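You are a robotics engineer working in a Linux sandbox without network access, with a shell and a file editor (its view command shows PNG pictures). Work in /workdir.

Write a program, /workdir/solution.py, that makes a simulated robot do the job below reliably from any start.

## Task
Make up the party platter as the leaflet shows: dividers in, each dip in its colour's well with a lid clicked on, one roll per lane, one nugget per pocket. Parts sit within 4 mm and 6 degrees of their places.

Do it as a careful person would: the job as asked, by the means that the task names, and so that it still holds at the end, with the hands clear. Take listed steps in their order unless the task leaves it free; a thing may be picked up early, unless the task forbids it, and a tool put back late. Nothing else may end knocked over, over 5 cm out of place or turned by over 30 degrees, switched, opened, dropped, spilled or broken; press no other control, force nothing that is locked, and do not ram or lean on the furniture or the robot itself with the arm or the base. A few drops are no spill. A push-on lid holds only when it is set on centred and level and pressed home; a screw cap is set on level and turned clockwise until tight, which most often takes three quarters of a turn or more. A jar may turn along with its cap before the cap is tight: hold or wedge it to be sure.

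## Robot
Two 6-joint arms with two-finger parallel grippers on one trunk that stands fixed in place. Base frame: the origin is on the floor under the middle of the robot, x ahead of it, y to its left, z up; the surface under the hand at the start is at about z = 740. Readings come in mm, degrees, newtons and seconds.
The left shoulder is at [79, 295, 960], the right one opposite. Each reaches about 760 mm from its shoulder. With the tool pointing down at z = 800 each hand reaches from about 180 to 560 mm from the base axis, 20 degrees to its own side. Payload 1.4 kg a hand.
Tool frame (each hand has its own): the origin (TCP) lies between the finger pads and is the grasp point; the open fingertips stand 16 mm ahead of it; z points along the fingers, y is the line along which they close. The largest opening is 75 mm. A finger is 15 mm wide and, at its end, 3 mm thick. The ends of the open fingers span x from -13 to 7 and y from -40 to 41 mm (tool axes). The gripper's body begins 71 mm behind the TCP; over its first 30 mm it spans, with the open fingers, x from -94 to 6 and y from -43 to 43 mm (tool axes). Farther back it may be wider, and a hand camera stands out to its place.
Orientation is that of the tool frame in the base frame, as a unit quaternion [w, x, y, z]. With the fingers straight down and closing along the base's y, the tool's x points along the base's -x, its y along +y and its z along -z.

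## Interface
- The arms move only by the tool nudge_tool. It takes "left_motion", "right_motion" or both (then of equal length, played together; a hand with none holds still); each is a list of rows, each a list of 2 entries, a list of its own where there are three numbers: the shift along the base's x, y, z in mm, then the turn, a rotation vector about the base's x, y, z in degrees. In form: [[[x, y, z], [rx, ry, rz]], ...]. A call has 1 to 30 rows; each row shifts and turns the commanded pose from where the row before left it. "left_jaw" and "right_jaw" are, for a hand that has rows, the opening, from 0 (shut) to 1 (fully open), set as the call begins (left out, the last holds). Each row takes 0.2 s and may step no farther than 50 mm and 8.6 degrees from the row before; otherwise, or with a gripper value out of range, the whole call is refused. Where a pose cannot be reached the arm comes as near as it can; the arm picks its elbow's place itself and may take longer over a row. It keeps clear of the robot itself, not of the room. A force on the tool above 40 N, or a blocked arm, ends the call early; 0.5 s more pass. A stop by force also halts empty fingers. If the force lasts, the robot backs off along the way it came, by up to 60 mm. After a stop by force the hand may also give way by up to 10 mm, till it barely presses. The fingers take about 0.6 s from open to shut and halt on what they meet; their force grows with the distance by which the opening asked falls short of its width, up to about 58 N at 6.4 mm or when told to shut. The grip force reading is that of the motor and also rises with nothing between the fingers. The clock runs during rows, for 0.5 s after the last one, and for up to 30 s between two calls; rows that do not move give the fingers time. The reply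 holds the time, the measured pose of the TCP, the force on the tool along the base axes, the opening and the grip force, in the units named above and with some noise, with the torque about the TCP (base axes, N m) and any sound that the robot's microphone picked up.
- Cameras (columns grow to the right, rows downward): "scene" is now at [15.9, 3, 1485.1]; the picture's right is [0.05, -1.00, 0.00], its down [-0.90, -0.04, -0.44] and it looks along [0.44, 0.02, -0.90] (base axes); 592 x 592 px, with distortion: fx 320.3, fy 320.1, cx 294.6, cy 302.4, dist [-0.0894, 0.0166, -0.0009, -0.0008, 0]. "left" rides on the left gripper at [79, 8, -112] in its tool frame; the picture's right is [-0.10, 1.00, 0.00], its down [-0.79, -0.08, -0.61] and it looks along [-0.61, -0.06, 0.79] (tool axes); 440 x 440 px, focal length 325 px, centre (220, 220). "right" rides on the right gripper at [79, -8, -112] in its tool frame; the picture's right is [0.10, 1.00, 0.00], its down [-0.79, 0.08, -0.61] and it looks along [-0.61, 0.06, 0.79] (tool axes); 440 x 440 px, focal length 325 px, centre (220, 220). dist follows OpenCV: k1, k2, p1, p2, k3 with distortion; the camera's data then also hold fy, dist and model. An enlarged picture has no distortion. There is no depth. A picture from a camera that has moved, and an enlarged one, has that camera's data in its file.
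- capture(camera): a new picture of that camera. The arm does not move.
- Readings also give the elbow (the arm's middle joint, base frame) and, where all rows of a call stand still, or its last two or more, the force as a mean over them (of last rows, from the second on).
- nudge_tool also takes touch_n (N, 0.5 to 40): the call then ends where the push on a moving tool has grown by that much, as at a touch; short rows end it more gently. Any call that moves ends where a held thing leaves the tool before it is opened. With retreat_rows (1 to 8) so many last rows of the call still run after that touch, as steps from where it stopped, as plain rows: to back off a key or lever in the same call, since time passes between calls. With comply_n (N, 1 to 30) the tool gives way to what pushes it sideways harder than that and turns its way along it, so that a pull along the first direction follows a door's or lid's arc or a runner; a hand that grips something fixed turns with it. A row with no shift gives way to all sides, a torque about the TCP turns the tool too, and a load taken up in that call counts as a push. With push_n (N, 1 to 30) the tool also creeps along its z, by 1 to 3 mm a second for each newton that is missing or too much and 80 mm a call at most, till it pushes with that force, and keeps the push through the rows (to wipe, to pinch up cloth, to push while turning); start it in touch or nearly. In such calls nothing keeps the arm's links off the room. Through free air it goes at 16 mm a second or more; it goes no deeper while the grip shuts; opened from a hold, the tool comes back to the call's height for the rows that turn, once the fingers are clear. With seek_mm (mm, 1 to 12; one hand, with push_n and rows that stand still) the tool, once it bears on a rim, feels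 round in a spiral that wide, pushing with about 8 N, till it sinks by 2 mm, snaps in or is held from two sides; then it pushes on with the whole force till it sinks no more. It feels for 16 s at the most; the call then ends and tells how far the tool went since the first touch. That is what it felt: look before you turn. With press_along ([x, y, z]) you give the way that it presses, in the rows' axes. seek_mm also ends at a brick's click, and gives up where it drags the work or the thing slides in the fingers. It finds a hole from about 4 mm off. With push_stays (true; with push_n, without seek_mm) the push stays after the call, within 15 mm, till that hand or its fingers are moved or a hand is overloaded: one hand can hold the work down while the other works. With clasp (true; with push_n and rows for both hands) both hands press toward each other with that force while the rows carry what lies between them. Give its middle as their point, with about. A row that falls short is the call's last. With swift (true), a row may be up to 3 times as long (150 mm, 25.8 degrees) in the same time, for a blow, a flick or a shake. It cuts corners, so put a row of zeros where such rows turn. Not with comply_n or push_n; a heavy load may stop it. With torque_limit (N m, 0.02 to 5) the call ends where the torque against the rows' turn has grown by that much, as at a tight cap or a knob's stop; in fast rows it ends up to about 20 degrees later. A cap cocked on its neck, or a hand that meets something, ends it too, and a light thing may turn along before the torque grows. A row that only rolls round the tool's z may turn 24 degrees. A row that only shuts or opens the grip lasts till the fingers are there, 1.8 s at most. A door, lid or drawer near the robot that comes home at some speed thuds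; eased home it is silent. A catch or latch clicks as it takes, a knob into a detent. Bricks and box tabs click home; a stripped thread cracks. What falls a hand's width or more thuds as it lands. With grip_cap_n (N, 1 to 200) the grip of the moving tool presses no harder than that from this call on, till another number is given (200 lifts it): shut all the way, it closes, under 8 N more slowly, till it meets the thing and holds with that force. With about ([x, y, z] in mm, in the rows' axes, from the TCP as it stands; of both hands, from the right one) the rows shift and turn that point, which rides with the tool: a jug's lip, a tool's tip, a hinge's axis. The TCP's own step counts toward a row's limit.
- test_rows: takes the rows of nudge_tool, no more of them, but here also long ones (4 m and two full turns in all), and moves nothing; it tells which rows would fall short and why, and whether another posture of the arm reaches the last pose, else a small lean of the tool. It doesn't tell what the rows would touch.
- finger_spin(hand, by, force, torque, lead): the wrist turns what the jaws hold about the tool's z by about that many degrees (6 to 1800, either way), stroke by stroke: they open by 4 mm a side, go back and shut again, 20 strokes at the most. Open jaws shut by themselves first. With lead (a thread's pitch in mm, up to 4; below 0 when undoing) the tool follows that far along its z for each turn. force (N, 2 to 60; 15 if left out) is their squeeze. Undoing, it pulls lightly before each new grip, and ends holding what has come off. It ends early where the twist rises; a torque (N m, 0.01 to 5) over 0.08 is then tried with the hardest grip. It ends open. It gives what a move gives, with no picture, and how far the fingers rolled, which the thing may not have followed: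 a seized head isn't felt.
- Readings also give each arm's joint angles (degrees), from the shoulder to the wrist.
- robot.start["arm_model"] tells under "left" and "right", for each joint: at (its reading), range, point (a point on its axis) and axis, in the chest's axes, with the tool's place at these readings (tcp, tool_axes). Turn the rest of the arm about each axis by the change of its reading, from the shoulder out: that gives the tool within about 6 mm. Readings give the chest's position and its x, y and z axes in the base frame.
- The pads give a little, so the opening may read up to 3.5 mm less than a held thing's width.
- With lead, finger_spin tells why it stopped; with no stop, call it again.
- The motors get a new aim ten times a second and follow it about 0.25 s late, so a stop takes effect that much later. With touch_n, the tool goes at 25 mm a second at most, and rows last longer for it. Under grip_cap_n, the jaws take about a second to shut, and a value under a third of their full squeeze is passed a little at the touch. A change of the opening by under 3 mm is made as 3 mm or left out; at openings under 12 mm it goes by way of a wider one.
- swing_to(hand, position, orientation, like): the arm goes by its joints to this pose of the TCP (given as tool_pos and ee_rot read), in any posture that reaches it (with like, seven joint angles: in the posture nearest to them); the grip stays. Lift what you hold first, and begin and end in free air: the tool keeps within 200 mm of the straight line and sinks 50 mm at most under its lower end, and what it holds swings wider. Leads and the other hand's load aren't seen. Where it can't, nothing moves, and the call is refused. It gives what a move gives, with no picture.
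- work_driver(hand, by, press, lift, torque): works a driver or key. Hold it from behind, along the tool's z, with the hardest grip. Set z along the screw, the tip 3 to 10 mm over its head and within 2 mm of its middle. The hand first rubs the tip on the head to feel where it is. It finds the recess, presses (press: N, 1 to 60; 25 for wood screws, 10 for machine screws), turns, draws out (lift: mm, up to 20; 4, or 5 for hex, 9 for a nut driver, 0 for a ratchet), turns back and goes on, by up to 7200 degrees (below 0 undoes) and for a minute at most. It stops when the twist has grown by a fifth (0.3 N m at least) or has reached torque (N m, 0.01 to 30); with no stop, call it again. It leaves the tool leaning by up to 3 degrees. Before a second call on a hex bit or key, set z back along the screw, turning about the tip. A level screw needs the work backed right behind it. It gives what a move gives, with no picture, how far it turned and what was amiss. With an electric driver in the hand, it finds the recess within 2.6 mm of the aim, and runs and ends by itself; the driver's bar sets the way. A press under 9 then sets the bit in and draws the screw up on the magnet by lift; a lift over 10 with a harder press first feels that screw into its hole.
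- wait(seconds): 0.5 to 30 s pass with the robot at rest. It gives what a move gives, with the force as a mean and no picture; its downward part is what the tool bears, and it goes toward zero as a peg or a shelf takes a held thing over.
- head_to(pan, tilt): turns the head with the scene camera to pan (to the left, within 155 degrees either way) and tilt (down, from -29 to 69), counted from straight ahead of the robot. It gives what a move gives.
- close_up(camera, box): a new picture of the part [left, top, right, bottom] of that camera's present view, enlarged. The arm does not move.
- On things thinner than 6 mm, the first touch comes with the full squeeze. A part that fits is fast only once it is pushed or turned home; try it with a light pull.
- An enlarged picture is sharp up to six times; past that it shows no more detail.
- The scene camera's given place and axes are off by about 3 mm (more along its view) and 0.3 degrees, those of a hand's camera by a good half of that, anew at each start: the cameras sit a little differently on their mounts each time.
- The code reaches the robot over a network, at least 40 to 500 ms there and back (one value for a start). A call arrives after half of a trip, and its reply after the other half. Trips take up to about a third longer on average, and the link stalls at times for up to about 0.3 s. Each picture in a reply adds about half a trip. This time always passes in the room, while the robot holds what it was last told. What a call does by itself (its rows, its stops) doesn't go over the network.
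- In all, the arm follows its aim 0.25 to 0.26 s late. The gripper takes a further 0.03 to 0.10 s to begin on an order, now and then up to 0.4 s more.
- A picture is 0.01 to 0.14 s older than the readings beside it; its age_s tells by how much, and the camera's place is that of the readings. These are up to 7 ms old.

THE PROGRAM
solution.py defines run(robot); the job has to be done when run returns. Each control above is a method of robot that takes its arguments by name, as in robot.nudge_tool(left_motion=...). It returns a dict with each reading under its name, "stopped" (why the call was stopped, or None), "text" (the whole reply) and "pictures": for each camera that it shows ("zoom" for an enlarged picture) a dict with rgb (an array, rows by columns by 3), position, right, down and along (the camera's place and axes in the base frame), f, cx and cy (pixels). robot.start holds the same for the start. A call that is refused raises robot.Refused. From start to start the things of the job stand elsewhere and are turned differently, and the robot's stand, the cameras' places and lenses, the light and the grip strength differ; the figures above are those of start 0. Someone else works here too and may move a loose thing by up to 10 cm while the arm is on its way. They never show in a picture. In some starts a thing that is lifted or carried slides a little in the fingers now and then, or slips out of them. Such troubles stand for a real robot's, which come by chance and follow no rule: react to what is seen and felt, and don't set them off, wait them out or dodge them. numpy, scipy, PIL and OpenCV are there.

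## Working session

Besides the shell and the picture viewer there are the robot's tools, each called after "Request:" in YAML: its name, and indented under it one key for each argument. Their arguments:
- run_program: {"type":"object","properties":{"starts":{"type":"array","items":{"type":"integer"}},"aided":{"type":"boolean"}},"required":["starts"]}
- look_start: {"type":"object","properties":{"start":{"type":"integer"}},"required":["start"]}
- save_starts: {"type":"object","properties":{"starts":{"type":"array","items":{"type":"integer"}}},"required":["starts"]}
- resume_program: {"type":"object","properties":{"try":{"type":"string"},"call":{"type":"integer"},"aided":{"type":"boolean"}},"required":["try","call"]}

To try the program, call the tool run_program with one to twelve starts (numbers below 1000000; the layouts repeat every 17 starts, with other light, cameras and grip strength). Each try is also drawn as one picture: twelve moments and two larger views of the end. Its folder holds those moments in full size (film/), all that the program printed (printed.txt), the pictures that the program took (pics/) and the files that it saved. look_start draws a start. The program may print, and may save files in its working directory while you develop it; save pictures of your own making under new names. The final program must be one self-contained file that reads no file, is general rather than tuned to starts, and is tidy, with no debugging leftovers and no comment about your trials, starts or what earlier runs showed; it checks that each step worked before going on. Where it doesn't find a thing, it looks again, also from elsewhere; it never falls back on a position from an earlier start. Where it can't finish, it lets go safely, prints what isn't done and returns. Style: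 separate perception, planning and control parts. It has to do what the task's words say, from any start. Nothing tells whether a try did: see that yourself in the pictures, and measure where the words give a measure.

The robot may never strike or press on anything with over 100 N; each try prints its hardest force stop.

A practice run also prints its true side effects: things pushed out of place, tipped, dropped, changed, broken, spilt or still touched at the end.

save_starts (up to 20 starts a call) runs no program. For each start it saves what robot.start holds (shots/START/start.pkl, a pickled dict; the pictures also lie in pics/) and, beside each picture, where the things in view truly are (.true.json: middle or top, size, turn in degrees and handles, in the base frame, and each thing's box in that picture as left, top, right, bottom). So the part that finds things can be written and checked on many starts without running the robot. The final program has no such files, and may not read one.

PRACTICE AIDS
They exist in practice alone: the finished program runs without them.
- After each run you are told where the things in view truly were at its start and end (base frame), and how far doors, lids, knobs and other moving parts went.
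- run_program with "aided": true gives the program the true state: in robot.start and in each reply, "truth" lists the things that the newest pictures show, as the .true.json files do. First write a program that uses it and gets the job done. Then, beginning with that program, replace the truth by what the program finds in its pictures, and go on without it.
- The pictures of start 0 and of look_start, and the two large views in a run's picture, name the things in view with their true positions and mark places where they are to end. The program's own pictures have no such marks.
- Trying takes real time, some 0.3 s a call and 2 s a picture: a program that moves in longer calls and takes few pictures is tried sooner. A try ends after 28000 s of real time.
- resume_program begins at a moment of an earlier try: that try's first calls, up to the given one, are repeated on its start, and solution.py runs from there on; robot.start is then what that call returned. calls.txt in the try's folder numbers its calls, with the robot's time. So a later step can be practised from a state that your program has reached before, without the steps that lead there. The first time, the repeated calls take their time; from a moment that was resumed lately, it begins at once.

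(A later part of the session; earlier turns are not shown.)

```bash
cd /workdir && cat src/60_table.py src/65_cameras.py src/70_room.py
```

```text
# ======================================================================================
# Perception: what is known of the table
# ======================================================================================

def within(pose, half, points):
    return outside_box(apply(inverse(pose), points), half) < 0


# For each kind: the least score of its outline in a search, and the least share of its edges that must be found.
CONVINCING = {DIVIDER: (0.6, 0.7), CUP: (0.35, 0.45), LID: (0.35, 0.55), ROLL: (0.8, 0.6), NUGGET: (0.8, 0.78)}


def convincing(kind, fit, leniency=0.0):
    return fit.visible >= 16 and fit.share > CONVINCING[kind][1] * (1 - leniency)


class Table:
    """The platter, the boards, the leaflet and every part that has been found."""
    MANY_POINTS = 30

    def __init__(self, calibration):
        self.calibration = calibration
        self.boards, self.leaflet, self.clips, self.parts = [], None, [], []
        self.places = [Place.at(kind, spot) for kind, spots in LEAFLET_STEPS for spot in spots]

    # ---- where things are

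    @property
    def platter(self):
        return self.calibration.platter()

    def goal(self, place):
        return self.platter @ place.pose

    def on_platter(self, pose):
        return bool(within(self.platter, PLATTER_HALF, pose[:3, 3]))

    def parts_of(self, kind):
        return [part for part in self.parts if part.kind is kind]

    def places_of(self, kind):
        return [place for place in self.places if place.kind is kind]

    def ground(self, points):
        """The height of the table, a board or the platter at some points."""
        on_board = np.any([within(board, BOARD_HALF, points) for board in self.boards], 0)
        relief = platter_relief(apply(inverse(self.platter), points))
        return TABLE + np.where(relief > 0, relief, BOARD * on_board)

    def suits(self, part, place):
        if part.kind is CUP:
            return place is min(self.places_of(CUP), key=lambda well: abs(wrap(well.hue - part.hue)))
        return part.kind is place.kind

    def miss(self, part, place):
        """How far a part is from a place: in mm and in degrees."""
        off = inverse(self.goal(place)) @ part.pose
        turn = 0.0 if part.kind.round else abs(wrap(heading(off), 180))
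        pitch = np.arcsin(min(abs(off[2, 0]), 1)) / DEG
        rise = max(off[2, 3] + abs(off[2, 0]) * DIVIDER.half[0] * (part.kind is DIVIDER), 0)
        return float(np.hypot(norm(off[:2, 3]), rise)), float(np.hypot(turn, slant(off) if part.kind.round else pitch))

    def occupant(self, place):
        """The part that lies at a place, however badly."""
        near = [part for part in self.parts_of(place.kind) if self.miss(part, place)[0] < 19]
        return min(near, key=lambda part: self.miss(part, place)[0], default=None)

    def settled(self, part):
        return any(self.occupant(place) is part and self.suits(part, place) for place in self.places_of(part.kind))

    def blocker(self, place):
        """The part that lies at a place or reaches into it."""
        def intrudes(part):
            points = apply(inverse(self.goal(place)) @ part.pose, surface(-0.8 * part.kind.half, 0.8 * part.kind.half, 6))
            return (outside_box(points, place.kind.half, min(place.kind.half[:2])) < 0).any() and not self.settled(part)

        return self.occupant(place) or next(filter(intrudes, self.parts), None)

    def stacked(self, part, kind):
        """The lid on a cup, or the cup under a lid."""
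        return next((other for other in self.parts_of(kind) if {kind, part.kind} == {CUP, LID}
                     and norm((other.centre - part.centre)[:2]) < 19), None)

    def resting(self, kind, pose):
        """The pose in which a part would lie still where it is, and the doubt about that."""
        level = frame(pose[:3, 3], rz(heading(pose)))
        for place in self.places_of(kind):
            way = self.goal(place)[:3, 3] - pose[:3, 3]
            if norm(way[:2]) < 15:
                height, tilt = {DIVIDER: (6, [1, 3]), LID: (2, [4, 4])}.get(kind, (0.7, [2, 2]))
                return shifted(level, UP * way[2]), spread([4, 4, height], [*tilt, 8])
        sole = apply(level, circle(72) * [*kind.sole, 0])
        heights = self.ground(sole)
        plane = linprog([0, 0, 1], A_ub=-np.c_[sole[:, :2] - pose[:2, 3], np.ones(72)], b_ub=-heights,
                        bounds=[(-0.4, 0.4), (-0.4, 0.4), (None, None)]).x
        centre = np.r_[pose[:2, 3], plane[2] + kind.half[2]]
        height, tilt = (0.5, 1.0) if np.ptp(heights) < 1 else (1.5, 5.0)
        tipped = rot(np.arctan([plane[1], -plane[0], 0]) / DEG)
        return frame(centre, tipped @ level[:3, :3]), spread([5, 5, height], [tilt, tilt, 9])

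    # ---- the platter in a picture

    def sight(self, view):
        """Finds the platter in a view near where it is expected, and calibrates on it."""
        mask = view.covered.copy()
        for part in self.parts:
            view.cover(mask, part.corners, 1.5)
        expected, doubt = self.platter, self.calibration.doubt(view)
        wide = np.trace(doubt[:2, :2]) > 3 ** 2
        start = align_rings(view, expected) if wide and view.camera != "scene" else None
        fit = fit_platter(view, expected, doubt, mask, start, wide)
        if fit.share < 0.85 and not wide:
            looser = doubt + spread([4, 4, 0], [0, 0, 1])
            nudged = max((fit_platter(view, expected, looser, mask, shifted(expected, shift))
                          for shift in combinations((-5, 0, 5), (-5, 0, 5), [0]).T), key=lambda fit: fit.matched)
            if nudged.matched > 1.2 * fit.matched and nudged.share > 0.7 and nudged.visible >= self.MANY_POINTS:
                self.calibration.loosen_platter(4, 1)
                fit, doubt = nudged, looser
        if fit.visible < self.MANY_POINTS or fit.share < 0.55:
            return False
        self.calibration.update(view, expected, doubt, fit)
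        self.carry_along(expected)
        return True

    def sight_all(self, views):
        """Those of some views that show the platter, all placed to suit what they tell together."""
        found = [(view, inverse(self.platter) @ view.pose) for view in views if self.sight(view)]
        for view, relative in found:
            view.pose = self.platter @ relative
        return [view for view, _ in found]

    def carry_along(self, old_platter):
        for part in self.parts:
            if within(old_platter, PLATTER_HALF, part.centre):
                part.pose = self.platter @ inverse(old_platter) @ part.pose

    def read_ring_colours(self, view):
        for place in self.places_of(CUP):
            ring = circle(24) * (RING_INNER + RING_OUTER) / 2 + (*place.pose[:2, 3], RING_TOP)
            place.hue = hue_at(view, apply(self.platter, ring))

    # ---- the parts in a picture

    def hiding(self, view, part):
        """The mask of what hides a part or looks like it."""
        mask, kind = view.covered.copy(), part.kind
        for other in self.parts:
            nearer = view.local(other.centre)[2] < view.local(part.centre)[2] and other.corners[:, 2].max() > part.centre[2]
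            alike = other.kind is kind or kind.food and (other.kind.food or other.kind is CUP)
            if other is not part and (alike or nearer) and other is not self.stacked(part, other.kind):
                view.cover(mask, other.corners, 1.5)
        for side in (-1, 1) if kind is DIVIDER else ():
            view.cover(mask, apply(self.platter, box((-3.2, -170, 0), (0, 170, RIM_TOP)) * [side, 1, 1] + [side * 125, 0, 0]))
        for well in WELLS if kind.food else ():
            view.cover(mask, apply(self.platter, circle(16) * RING_OUTER + (*well, RING_TOP)))
        return mask

    def locate(self, part, views, reach=6.0):
        """Fits a part that lies at rest near its known pose."""
        masks = [(view, self.hiding(view, part)) for view in views]
        fits = []
        for turn in (0, 180) if part.kind is NUGGET else (0,):
            first = fit_part(part.kind, masks, *self.resting(part.kind, part.pose @ frame(R=rz(turn))), reach=reach)
            fits.append(fit_part(part.kind, masks, *self.resting(part.kind, first.pose), first.pose, reach / 2))
        return max(fits, key=lambda fit: fit.share)

    def review(self, views, parts):
        """Looks at known parts again; gives those that are plainly not where they were."""
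        gone = []
        for part in parts:
            fits = [self.locate(part, [view]) for view in views
                    if view.clear(view.project(part.corners)).any() and not self.stacked(part, LID)]
            good = [fit for fit in fits if convincing(part.kind, fit, 0.2)]
            if good:
                part.pose = max(good, key=lambda fit: fit.matched).pose
            elif any(fit.visible >= self.MANY_POINTS for fit in fits):
                gone.append(part)
        return gone

    def forget(self, parts):
        self.parts = [part for part in self.parts if part not in parts]

    def around(self, part, distance):
        return [other for other in self.parts if other is not part and norm(other.centre - part.centre) < distance]

    def missing(self):
        return [kind for kind, _ in LEAFLET_STEPS if len(self.parts_of(kind)) < kind.count]

    def search(self, kind, views, leniency=0.0):
        """Adds the parts of a kind that some views show and that are not yet known."""
        guesses = []
        for view in views:
            mask = view.covered.copy()
            for other in self.parts:
                if other.kind is kind or other.kind.food and kind.food:
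                    view.cover(mask, other.corners)
            guesses += [(score, pose, view) for score, pose in search_parts(view, kind, mask)]
        for score, pose, view in sorted(guesses, key=lambda guess: -guess[0]):
            if score < CONVINCING[kind][0] * (1 - leniency) or len(self.parts_of(kind)) == kind.count:
                break
            drop = self.resting(kind, pose)[0][2, 3] - pose[2, 3]
            part = Part(kind, shifted(pose, (pose[:3, 3] - view.eye) * drop / (pose[2, 3] - view.eye[2])))
            if not self.taken(part):
                fit = self.locate(part, [view], 9)
                part.pose = fit.pose
                if fit.visible >= self.MANY_POINTS and convincing(kind, fit, leniency) and not self.taken(part):
                    part.hue = hue_at(view, apply(fit.pose, lathe((8, SAUCE_LEVEL), (18, SAUCE_LEVEL))))
                    self.parts.append(part)

    def taken(self, part):
        """Whether what was found at a pose is already accounted for."""
        rivals = [other for other in self.parts if not (part.kind is LID and other.kind is CUP)]
        return any(within(other.pose, other.kind.half + 4, part.centre) for other in rivals)


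class Cameras:
    """Takes pictures, and marks in each what the robot and the leaflet cover."""

    def __init__(self, robot, arms, table):
        self.robot, self.arms, self.table = robot, arms, table
        self.whole_scene = None

    def view(self, camera, picture):
        view = View(picture, self.table.calibration.camera(camera, stated_pose(picture)), camera)
        for arm in self.arms.values():
            if arm.hand == camera:
                view.cover_hand(view.pose @ inverse(arm.model.mount), arm.gap)
            else:
                view.cover_arm(arm.hand, arm.joints + arm.model.offsets)
        view.cover(view.covered, box(PLATE_LOW, PLATE_HIGH), 3)
        if self.table.leaflet is not None:
            view.cover(view.covered, apply(self.table.leaflet, LEAFLET), 4)
        return view

    def capture(self, camera):
        return self.view(camera, self.robot.capture(camera=camera)["pictures"][camera])

    def overview(self):
        self.whole_scene = self.capture("scene")
        return self.whole_scene

    def close_up(self, points):
        uv = self.whole_scene.project(points)
        size = np.array(self.whole_scene.covered.shape[::-1]) - 1
        half = min(np.ptp(uv, axis=0).max(), size.min()) / 2
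        middle = np.clip((uv.min(0) + uv.max(0)) / 2, half, size - half)
        reply = self.robot.close_up(camera="scene", box=[int(v) for v in (*(middle - half), *(middle + half))])
        return self.view("scene", reply["pictures"]["zoom"])

    def platter(self):
        return self.close_up(apply(self.table.platter, box((-135, -180, 15), (135, 180, 15))))

    def sides(self):
        y = self.table.platter[1, 3]
        return [self.close_up(box((160, y + side * 150, TABLE), (far, y + side * 560, TABLE)))
                for side, far in ((1, 820), (-1, 700))]


# ======================================================================================
# Planning: where a hand fits
# ======================================================================================

CARRY_HEIGHT = TABLE + 60      # above everything that lies on the table
HALF_TABLE = 640.0             # the hands stay within this much to either side of the middle between the boards


def finger_points(shut, opened):
    """Points on both fingers, from the pads at one opening to the backs at a wider one."""
    points = []
    for z in (16, 13, 9, 4, -2, -9, -17, -26, -38, -52, -66):
        back = np.interp(z, (-70, -25, 2, 14, 16), (-70, -42, -16, -7, -4))
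        front = np.interp(z, (11, 16), (8, 5))
        thickness = np.interp(z, (-66, -53, -30, -5, 11, 16), (24, 22, 13, 4.6, 3, 2))
        xs = np.linspace(back, front, 5)
        points += [(x, side * y, z) for x in xs for side in (-1, 1) for y in (shut / 2 + 1, opened / 2 + thickness)]
    return np.array(points)


CAMERA_POINTS = np.vstack([lathe((15, -21), (26, -5), (24, 12)), [(0, 0, -26)]])[:, ::-1] * [-1, 1, 1] + [86, 0, -129]
BODY_POINTS = np.vstack([surface((-98, -52, -104), (10, 52, -68), 14), CAMERA_POINTS,
                         lathe((38, -125), (55, -150), (75, -175), (70, -220)) - [WRIST_TO_TCP[0], 0, 0]])


def hand_points(shut, opened):
    return np.vstack([finger_points(shut, opened), BODY_POINTS])


def guarded_points(gap):
    """The edges of the boxes around a hand that the robot keeps clear of its own body."""
    boxes = [((-9, 7), gap / 2 + 3.3, (-20, 16)), ((-52, 6.5), gap / 2 + 13.8, (-51, -22)),
             ((-85, 6), gap / 2 + 24, (-68, -51)), ((-94, 6), 43, (-101, -71))]
    edges = [combinations(xs, (-y, y), np.linspace(*zs, 7)).T for xs, y, zs in boxes]
    return np.vstack(edges + [CAMERA_POINTS])


def strain(model, tools, gap):
    """How awkward some tool poses are for an arm; infinite where it cannot take them."""
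    q = model.rough_joints(tools)
    slack = np.nan_to_num(np.minimum(q - JOINT_LOW, JOINT_HIGH - q), nan=-1)
    stretch = 6 * ramp(np.nan_to_num(q[..., 2]), 62, JOINT_LOW[2]) ** 2
    cost = np.where(slack.min(-1) > 0, (ramp(slack, 14, 0) ** 2).sum(-1) + stretch, np.inf)
    near = np.isfinite(cost) & (tools[..., 0, 3] < PLATE_HIGH[0] + 200)
    points = apply(forward(model.hand, q[near]), guarded_points(gap))
    from_plate = np.linalg.norm(np.maximum(np.maximum(PLATE_LOW - points, points - PLATE_HIGH), 0), axis=-1)
    from_arm = np.linalg.norm((points - shoulder(model.hand))[..., :2], axis=-1) - 62
    room = np.minimum(from_plate, from_arm).min(-1, initial=np.inf)
    cost[near] += np.where(room > 7.5, ramp(room, 20, 7.5) ** 2, np.inf)
    return cost


class Room:
    """A map of how high things reach, in cells of one mm."""
    LOW, HIGH = np.array([60, -760]), np.array([1000, 760])

    def __init__(self, table, without=None):
        self.cells = np.full(self.HIGH - self.LOW, TABLE, np.float32)
        self.widened = {}
        for board in table.boards:
            self.add(apply(board, box((*-BOARD_HALF, 0), (*BOARD_HALF, BOARD))))
        middle = np.mean([board[1, 3] for board in table.boards])
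        for side in (-1, 1):
            self.fence(middle + side * HALF_TABLE, side)
        for clip in table.clips:
            self.add(apply(clip, CLIP_RAIL))
        self.add_relief(table.platter, block([*PLATTER_HALF, 0]), platter_relief)
        self.add_relief(table.leaflet, LEAFLET, lambda points: np.interp(points[..., 0], *LEAFLET[:3, ::2].T, 0, 0)
                        * (abs(points[..., 1]) < LEAFLET[:, 1].max()))
        for part in table.parts:
            if part is not without:
                self.add(part.corners)

    def window(self, points):
        low, high = (np.clip(v[:2], self.LOW, self.HIGH).astype(int) for v in (points.min(0) - 2, points.max(0) + 3))
        (a, b), (c, d) = low - self.LOW, high - self.LOW
        return self.cells[a:c, b:d], low, high

    def add(self, corners):
        cells, low, _ = self.window(corners)
        if cells.size:
            body = np.zeros(cells.shape, np.float32)
            outline = cv2.convexHull((corners[:, 1::-1] - low[::-1]).astype(np.float32))[:, 0]
            fill(body, outline, float(corners[:, 2].max()))
            np.maximum(cells, body, out=cells)

    def fence(self, y, side):
        """Bars everything to one side of a line."""
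        self.cells[:, (np.arange(self.LOW[1], self.HIGH[1]) - y) * side > 0] = 2 * TABLE

    def add_relief(self, pose, corners, relief):
        cells, low, high = self.window(apply(pose, corners))
        points = apply(inverse(pose), ground_grid(low + 0.5, high, TABLE, 1))
        np.maximum(cells, TABLE + relief(points).astype(np.float32), out=cells)

    def height(self, points, margin):
        """The highest thing within a margin of each point."""
        if margin not in self.widened:
            disc = cv2.getStructuringElement(cv2.MORPH_ELLIPSE if margin < 6 else cv2.MORPH_RECT, (2 * margin + 1,) * 2)
            self.widened[margin] = cv2.dilate(self.cells, disc)
        at = (np.clip(points[..., :2], self.LOW, self.HIGH - 1) - self.LOW).astype(int)
        return self.widened[margin][at[..., 0], at[..., 1]]

    def clearance(self, poses, points, margin):
        """How far a body stays above everything, at each of some poses."""
        points = apply(poses, points)
        return (points[..., 2] - self.height(points, margin)).min(-1)


def way_out(tool):
    """The line along which open fingers come and go: upward, clear of the plate, and along their pads."""
    closing = tool[..., :3, 1]
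    wish = UP + [0.6, 0, 0] * ramp(apply(tool, [[0, 0, FINGER_TIP]])[..., 0] - PLATE_HIGH[0], 45, 20)
    return unit(wish - closing * (closing * wish).sum(-1, keepdims=True))


def hovering(tool, foot):
    """The pose on the way out at which a part's foot has risen to the carrying height."""
    way = way_out(tool)
    return shifted(tool, way * np.maximum(CARRY_HEIGHT - foot, 30) / way[..., 2:])


def route(model, room, start, end, points, gap):
    """Joint angles that lead from one posture to another with the hand's points in free air."""
    ends = model.rough_pose(np.array([start, end]))
    count = int(max(norm(difference(*ends)[:3]) / 22, abs(end - start).max() / 5)) + 3
    t = np.linspace(0, 1, count)[:, None]
    direct = model.rough_pose(start + (end - start) * t)
    lowest = apply(direct, points)[..., 2].min(1, keepdims=True)
    floor, bulge = min(lowest[0, 0], lowest[-1, 0]), np.minimum(1.4 * np.sin(np.pi * t), 1)
    inward = (shoulder(model.hand) + [290, 0, 0] - direct[:, :3, 3]) * [1, 1, 0]
    for rise, pull in ((0, 0), (0, 0.15), (35, 0), (35, 0.3), (90, 0), (90, 0.4), (90, 0.8), (160, 0.8)):
        tools = shifted(direct, UP * np.maximum(floor + rise * bulge - lowest, 0) + pull * bulge * inward)
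        if np.isfinite(strain(model, tools[1:-1], gap)).all():
            clearance = room.clearance(tools, points, 12)
            if clearance.min() >= min(6, clearance[0], clearance[-1]):
                return model.rough_joints(tools)[1:]
    return None


def lookout(model, room, target, yaw, tilt=0.0, distance=280.0):
    """A tool pose, as near to the wish as may be, from which the hand's camera sees a point past the fingers."""
    turn, nod, lean, farther = combinations(range(-60, 61, 10), range(-40, 31, 10), (-20, 0, 20), (-0.25, 0, 0.25, 0.5))
    R = pointing(yaw + turn, tilt + nod, lean)
    ahead = model.mount[:3, 3] + np.outer(distance * (1 + farther), model.mount[:3, :3] @ [0, -0.17, 1])
    tools = frame(target - (R @ ahead[..., None])[..., 0], R)
    cost = (turn / 30) ** 2 + (nod / 25) ** 2 + (lean / 20) ** 2 + (farther / 0.25) ** 2 + 2 * strain(model, tools, FULL_GAP)
    points = hand_points(FULL_GAP, FULL_GAP)
    cost[(room.clearance(tools, points, 25) < 20) | (apply(tools, points)[..., 2].min(1) < CARRY_HEIGHT)] = np.inf
    return tools[cost.argmin()] if np.isfinite(cost.min()) else None
```

```bash
cd /workdir && cat src/75_moves.py src/80_arm.py
```

```text
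# ======================================================================================
# Planning: grips and moves
# ======================================================================================

class Grips:
    """The ways to hold a kind of part: tool poses in the part's frame, with a cost and a width each.

    The tool's axis passes through the part at a level above its middle and some way along it,
    and the fingertips reach a depth beyond that point.
    """

    def __init__(self, kind, levels, depths, yaws, tilts, leans=(0,), alongs=(0,), best_tilt=0):
        yaw, tilt, lean, along, level, depth = combinations(yaws, tilts, leans, alongs, levels, depths)
        R = pointing(yaw, tilt, lean)
        self.tools = frame(np.c_[along, 0 * along, level] + R[:, :, 2] * (depth - FINGER_TIP)[:, None], R)
        self.widths = np.ptp(R[:, :, 1] @ kind.hull.T, axis=1)
        skew = 0 if kind.round else abs(wrap(yaw, 180))
        self.costs = (((tilt - best_tilt) / 25) ** 2 + (lean / 11) ** 2 + (along / (0.35 * kind.half[0])) ** 2
                      + 3 * (1 - depth / depths[0]) ** 2 + level - levels[0] + np.minimum(skew / 12, 4))


ALL_ROUND = range(0, 360, 15)
GRIPS = {
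    DIVIDER: Grips(DIVIDER, (9,), (10, 6), (0, 180), range(-20, 41, 5), alongs=range(-60, 61, 15), best_tilt=15),
    CUP: Grips(CUP, (13,), (11, 8), ALL_ROUND, range(-20, 46, 5)),
    LID: Grips(LID, (1.5,), (4, 3, 2), ALL_ROUND, range(-20, 36, 5)),
    ROLL: Grips(ROLL, (0,), (7, 5, 3, 1), (0, 180), range(-30, 41, 10), range(-42, 43, 6), range(-30, 31, 15)),
    NUGGET: Grips(NUGGET, (0, 3), (7, 5, 3, 0, -3), ALL_ROUND, (*range(-30, 31, 10), 36, 42, 46, 49, 52),
                  (-20, -14, -7, 0, 7, 14, 20)),
}

# Each: how much wider than the part the fingers open, the margins beside and under them, and what that costs.
PICK_OPENINGS = ((15, 4, 1.8, 0.0), (9, 2, 1.8, 0.7), (5.5, 1, 0.5, 2.5))
RELEASE_OPENINGS = ((9, 3, 2.2, 0.0), (5.5, 2, 2.2, 0.3), (5, 1, 1, 1.8))


@dataclass
class Move:
    """One pick and place."""
    part: Part
    hand: str
    choice: int                # of the kind's grips
    pick_gap: float
    release_gap: float
    goal: np.ndarray           # where the part is let go
    cost: float
    place: Place = None        # none for a stop on the way

    @property
    def grip(self):
        return GRIPS[self.part.kind].tools[self.choice]

    @property
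    def width(self):
        return GRIPS[self.part.kind].widths[self.choice]


def rate_grips(model, room, kind, pose, chosen, openings):
    """For some of a kind's grips: what it costs to use each on a part at a pose, and how wide to open."""
    grips, foot = GRIPS[kind], apply(pose, kind.hull)[:, 2].min()
    tools, widths = pose @ grips.tools[chosen], grips.widths[chosen]
    if not len(chosen):
        return widths, widths
    above = hovering(tools, foot)
    between = [shifted(tools, (above - tools)[:, :3, 3] * share) for share in (0.3, 0.6)]
    effort = strain(model, tools, widths.max() + 6)
    for stop in (above, *between):
        able = np.isfinite(effort)
        effort[able] = np.maximum(effort[able], strain(model, stop[able], widths.max() + 6))
    costs, gaps = np.full(len(tools), np.inf), np.zeros(len(tools))
    for width, (wider, margin, headroom, price) in itertools.product(np.unique(widths.round()), openings):
        left = np.flatnonzero(np.isfinite(effort) & np.isinf(costs) & (widths.round() == width))
        gap = min(max(width + wider, 14), FULL_GAP)
        for stop in (tools, *between):
            left = left[room.clearance(stop[left], hand_points(width, gap), margin) > headroom]
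        costs[left], gaps[left] = effort[left] + price, gap
    return costs, gaps


class Planner:
    """Chooses the next move toward filling some places."""
    EASY, RELAY = 5.0, 2.0
    TIERS = 0, 1, 2.5, 5, 8, 12, np.inf

    def __init__(self, table, setbacks=0):
        self.table, self.setbacks = table, setbacks
        self.models = {hand: table.calibration.arm(hand) for hand in SIDE}
        self.rooms, self.known_picks = {}, {}

    def room(self, part):
        if part not in self.rooms:
            self.rooms[part] = Room(self.table, without=part)
        return self.rooms[part]

    def picks(self, part, pose, hand, tier):
        """The grips of one range of cost that take a part at a pose, with their costs and openings."""
        key = part, pose.tobytes(), hand, tier
        if key not in self.known_picks:
            own = GRIPS[part.kind].costs
            own = own + np.random.default_rng(self.setbacks).random(len(own)) * min(0.5 * self.setbacks, 4)
            chosen = np.flatnonzero((own >= tier[0]) & (own < tier[1]))
            costs, gaps = rate_grips(self.models[hand], self.room(part), part.kind, pose, chosen, PICK_OPENINGS)
            self.known_picks[key] = chosen, costs + own[chosen], gaps
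        return self.known_picks[key]

    def direct(self, part, start, goal, limit=np.inf):
        """The best single move that takes a part from one pose to another for less than a limit."""
        kind, room, best = part.kind, self.room(part), None
        for tier, (hand, model) in itertools.product(zip(self.TIERS, self.TIERS[1:]), self.models.items()):
            if tier[0] >= limit:
                break
            chosen, pick_costs, pick_gaps = self.picks(part, start, hand, tier)
            for turn, drop in itertools.product(range(0, 360, 30 if kind.round else 180), (0, 1.5, 3) if kind.food else (0,)):
                able = np.flatnonzero(pick_costs < limit)
                end = shifted(goal @ frame(R=rz(turn)), UP * drop)
                costs, gaps = rate_grips(model, room, kind, end, chosen[able], RELEASE_OPENINGS)
                costs += pick_costs[able] + 0.3 * drop + abs(wrap(heading(end) - heading(start))) / 200
                if costs.min(initial=np.inf) < limit:
                    k, limit = costs.argmin(), costs.min()
                    best = Move(part, hand, chosen[able[k]], pick_gaps[able[k]], gaps[k], end, limit)
        return best

    def stops(self, part):
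        """Free, level spots on the boards where a part can be put down on its way, the handiest first."""
        table, kind, room = self.table, part.kind, self.room(part)
        x, y, yaw = combinations(range(250, 480, 25), range(-450, 460, 25), (0, 90))
        spots = frame(np.c_[x, y, 0 * x + TABLE + BOARD + kind.half[2]], table.platter[:3, :3] @ rz(yaw))
        under = apply(spots, surface(-kind.half * [1, 1, 0], kind.half * [1, 1, 0], 8))
        level = (room.height(under, 14) < TABLE + BOARD + 1) & (room.height(under, 0) > TABLE + BOARD - 1)
        spots = spots[level.all(1) & (np.linalg.norm(spots[:, :3, 3] - part.centre, axis=1) > 30)]
        order = np.linalg.norm(spots[:, :2, 3] - (330, np.sign(part.centre[1]) * 230), axis=1).argsort()
        return list(spots[order[:15:3]]) if kind is not DIVIDER else []

    def relay(self, part, place, limit):
        """The first of several moves that take a part to a place, with the cost of them all."""
        table, goal, best = self.table, self.table.goal(place), None
        pockets = [table.goal(other) for other in table.places_of(part.kind)
                   if part.kind is NUGGET and other is not place and not table.blocker(other)]
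        for stop in pockets + self.stops(part):
            first = self.direct(part, part.pose, stop, limit - self.RELAY)
            if first:
                second = self.direct(part, stop, goal, limit - self.RELAY - first.cost)
                first.cost += self.RELAY + (second.cost if second else 40 + norm(stop[:3, 3] - goal[:3, 3]) / 50)
                if first.cost < limit:
                    best, limit = first, first.cost
        return best

    def aside(self, part):
        return next(filter(None, (self.direct(part, part.pose, stop) for stop in self.stops(part))), None)

    def fill(self, place):
        table, best = self.table, None
        blocker = table.blocker(place)
        if blocker and not table.suits(blocker, place):
            return self.aside(blocker)
        kept = [table.occupant(other) for other in table.places[:table.places.index(place)]]
        parts = [blocker] if blocker else [part for part in table.parts if table.suits(part, place) and part not in kept]
        for part in sorted(parts, key=table.settled):
            if not (best and table.settled(part) and best.cost < self.EASY):
                best = self.direct(part, part.pose, table.goal(place), best.cost if best else np.inf) or best
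        if best:
            best.place = place
        for part in parts if not best or best.cost > self.EASY else ():
            best = self.relay(part, place, best.cost if best else np.inf) or best
        return best

    def still_reachable(self, move, goal):
        """Whether a move's grip can put its part down at a pose."""
        room = self.room(move.part)
        return np.isfinite(rate_grips(self.models[move.hand], room, move.part.kind, goal, [move.choice], RELEASE_OPENINGS)[0][0])

    def still_possible(self, move):
        """Whether a move's grip suits its part as now seen; sets the opening anew."""
        part = move.part
        (cost,), (gap,) = rate_grips(self.models[move.hand], self.room(part), part.kind, part.pose, [move.choice], PICK_OPENINGS)
        move.pick_gap = gap
        return np.isfinite(cost)

    def press(self, lid):
        """The hand and the tool pose that put shut fingertips on the middle of a lid."""
        R = pointing(*combinations(ALL_ROUND, range(-20, 36, 5)))
        lowest = np.c_[np.clip(-R[:, 2, 0] * 30, -4, 5), 0 * R[:, 2, 0], 0 * R[:, 2, 0] + FINGER_TIP]
        tools = frame(lid.centre + UP * LID.half[2] - (R @ lowest[..., None])[..., 0], R)
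        costs = {hand: strain(model, tools, 0) + strain(model, hovering(tools, lid.centre[2]), 0) + 10 * (1 + R[:, 2, 2])
                 for hand, model in self.models.items()}
        hand = min(costs, key=lambda hand: costs[hand].min())
        return hand, tools[costs[hand].argmin()]

    def next_move(self, places):
        return next(filter(None, map(self.fill, places)), None)


# ======================================================================================
# Control: one arm
# ======================================================================================

class Setback(Exception):
    """A step did not go as planned; the job looks again and tries anew."""


class Arm:
    """Moves one arm to true poses, making up for its errors and for the friction in its joints."""
    STILL = [[0.0, 0.0, 0.0], [0.0, 0.0, 0.0]]
    FRICTION = np.array([0.1, 0.3, 0.1, 0.14, 0.15, 0.14])     # how far a joint's aim leads it while it turns
    CHANCE = np.array([0.3, 0.2, 0.55, 0.55, 0.3, 0.3])        # the share of a joint's miss that will not recur
    JAMMED = 4.0

    def __init__(self, robot, hand, calibration):
        self.robot, self.hand, self.calibration = robot, hand, calibration
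        self.reply, self.lead, self.heard = robot.start, np.zeros(6), ""

    @property
    def model(self):
        return self.calibration.arm(self.hand)

    @property
    def joints(self):
        """The joints' readings, refined by that of the tool's position, which is finer."""
        q = np.delete(self.reply[self.hand + "_joint angles"], 2)
        tool, *nudged = forward(self.hand, q + np.vstack([np.zeros(6), np.eye(6) / 10]))[:, :3, 3]
        J = (nudged - tool).T * 10
        return q + J.T @ np.linalg.solve(J @ J.T + 2 * np.eye(3), self.reply[self.hand + "_tool_pos"] - tool)

    @property
    def pose(self):
        return self.model.true_pose(self.joints)

    @property
    def gap(self):
        return float(self.reply[self.hand + "_finger_gap"])

    def call(self, rows, **options):
        try:
            self.reply = self.robot.nudge_tool(**{self.hand + "_motion": rows}, **options)
        except self.robot.Refused as refusal:
            raise Setback(f"a move of the {self.hand} arm was refused: {refusal}") from refusal
        self.heard += str(self.reply.get("heard") or "")

    def send(self, rows, gap=None, **options):
        if gap is not None:
            options[self.hand + "_jaw"] = float(np.clip(gap / FULL_GAP, 0, 1))
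        for first in range(0, len(rows), 30):
            self.call(rows[first:first + 30], **options)
            if self.reply["stopped"] or "out of reach" in self.reply["text"]:
                self.lead = np.zeros(6)
                raise Setback(f"the {self.hand} arm was stopped: {self.reply['stopped'] or 'out of reach'}")

    def follow(self, path, speed, gap=None, rest=2):
        """Takes the arm through a list of joint angles, at most `speed` mm in a row, and lets it come to rest."""
        if np.isnan(path).any():
            raise Setback(f"the {self.hand} arm does not reach")
        q, lead = self.joints, self.lead
        aims = [q + lead]
        for target in path:
            lead = lead + ramp(abs(target - q), 0.03, 0.15) * (self.FRICTION * np.sign(target - q) - lead)
            aims += [q + lead] * (len(aims) == 1 and len(path) > 1) + [target + lead]
            q = target
        poses = [forward(self.hand, aims[0])]
        for a, b in zip(aims, aims[1:]):
            shift, turn = np.linalg.norm(difference(forward(self.hand, b), poses[-1]).reshape(2, 3), axis=1)
            count = int(max(shift, turn * 3, turn * speed / 7, abs(b - a)[2] * 7) / speed) + 1
            poses += list(forward(self.hand, np.linspace(a, b, count + 1)[1:]))
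        rows = [difference(b, a).reshape(2, 3).tolist() for a, b in zip(poses, poses[1:])]
        self.send(rows + [self.STILL] * rest, gap)
        self.lead = lead + self.CHANCE * np.clip(q - self.joints, -1.5, 1.5)

    def line_to(self, goal):
        """The joint angles along a straight line to a pose."""
        model, here = self.model, self.pose
        way = difference(goal, here)
        count = int(max(norm(way[:3]) / 6, norm(way[3:]) / 2)) + 1
        return np.array([model.joints(changed(here, way * k / count)) for k in range(1, count + 1)])

    def glide(self, goal, speed=7.0, rest=2):
        self.follow(self.line_to(goal), speed, rest=rest)

    def above(self, goal, way=UP):
        return float((self.pose - goal)[:3, 3] @ way)

    def back_off(self, goal, rest=2):
        """Rises to a pose, even if the command has sunk far beyond what the tool was pressing on."""
        for _ in range(5):
            self.glide(goal, rest=rest)
            if self.above(goal) > -8:
                return
        raise Setback(f"the {self.hand} hand does not come free")

    def come_down(self, goal, way, entry, points, tolerance):
        """Comes down on a pose in stages, each of which makes up for the miss of the one before.

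        It passes the height `entry` only once some points of the tool are in line within a tolerance,
        and it stops where the tool is held up. Tells whether it got there.
        """
        for height in (15, 9, 5.5, 3.5, 3, 2.5, 2.5, 2.5, 2.5):
            self.glide(shifted(goal, way * (entry + height)), 7 if height > 10 else 3)
            off = np.cross(apply(self.pose, points) - apply(goal, points), way)
            if height < 4 and np.linalg.norm(off, axis=1).max() < tolerance:
                break
        for height in np.linspace(entry, 0, int(entry / 7) + 3)[1:]:
            for _ in range(2):
                self.glide(shifted(goal, way * height), 3)
                if self.above(goal, way) < height + (self.JAMMED if height else 1.5):
                    break
            if self.above(goal, way) > height + self.JAMMED:
                return False
        return True

    def set_gap(self, gap):
        self.send([self.STILL] * 6, gap)

    def shut(self, force):
        self.send([self.STILL] * 9, 0, grip_cap_n=force)

    def push_down(self, force, **options):
        self.call([self.STILL] * 10, push_n=force, press_along=[0, 0, -1], **options)
        self.lead = np.zeros(6)

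    def feel_in(self):
        """Feels round for the opening on whose rim the load stands."""
        self.push_down(9, seek_mm=3.5)
```

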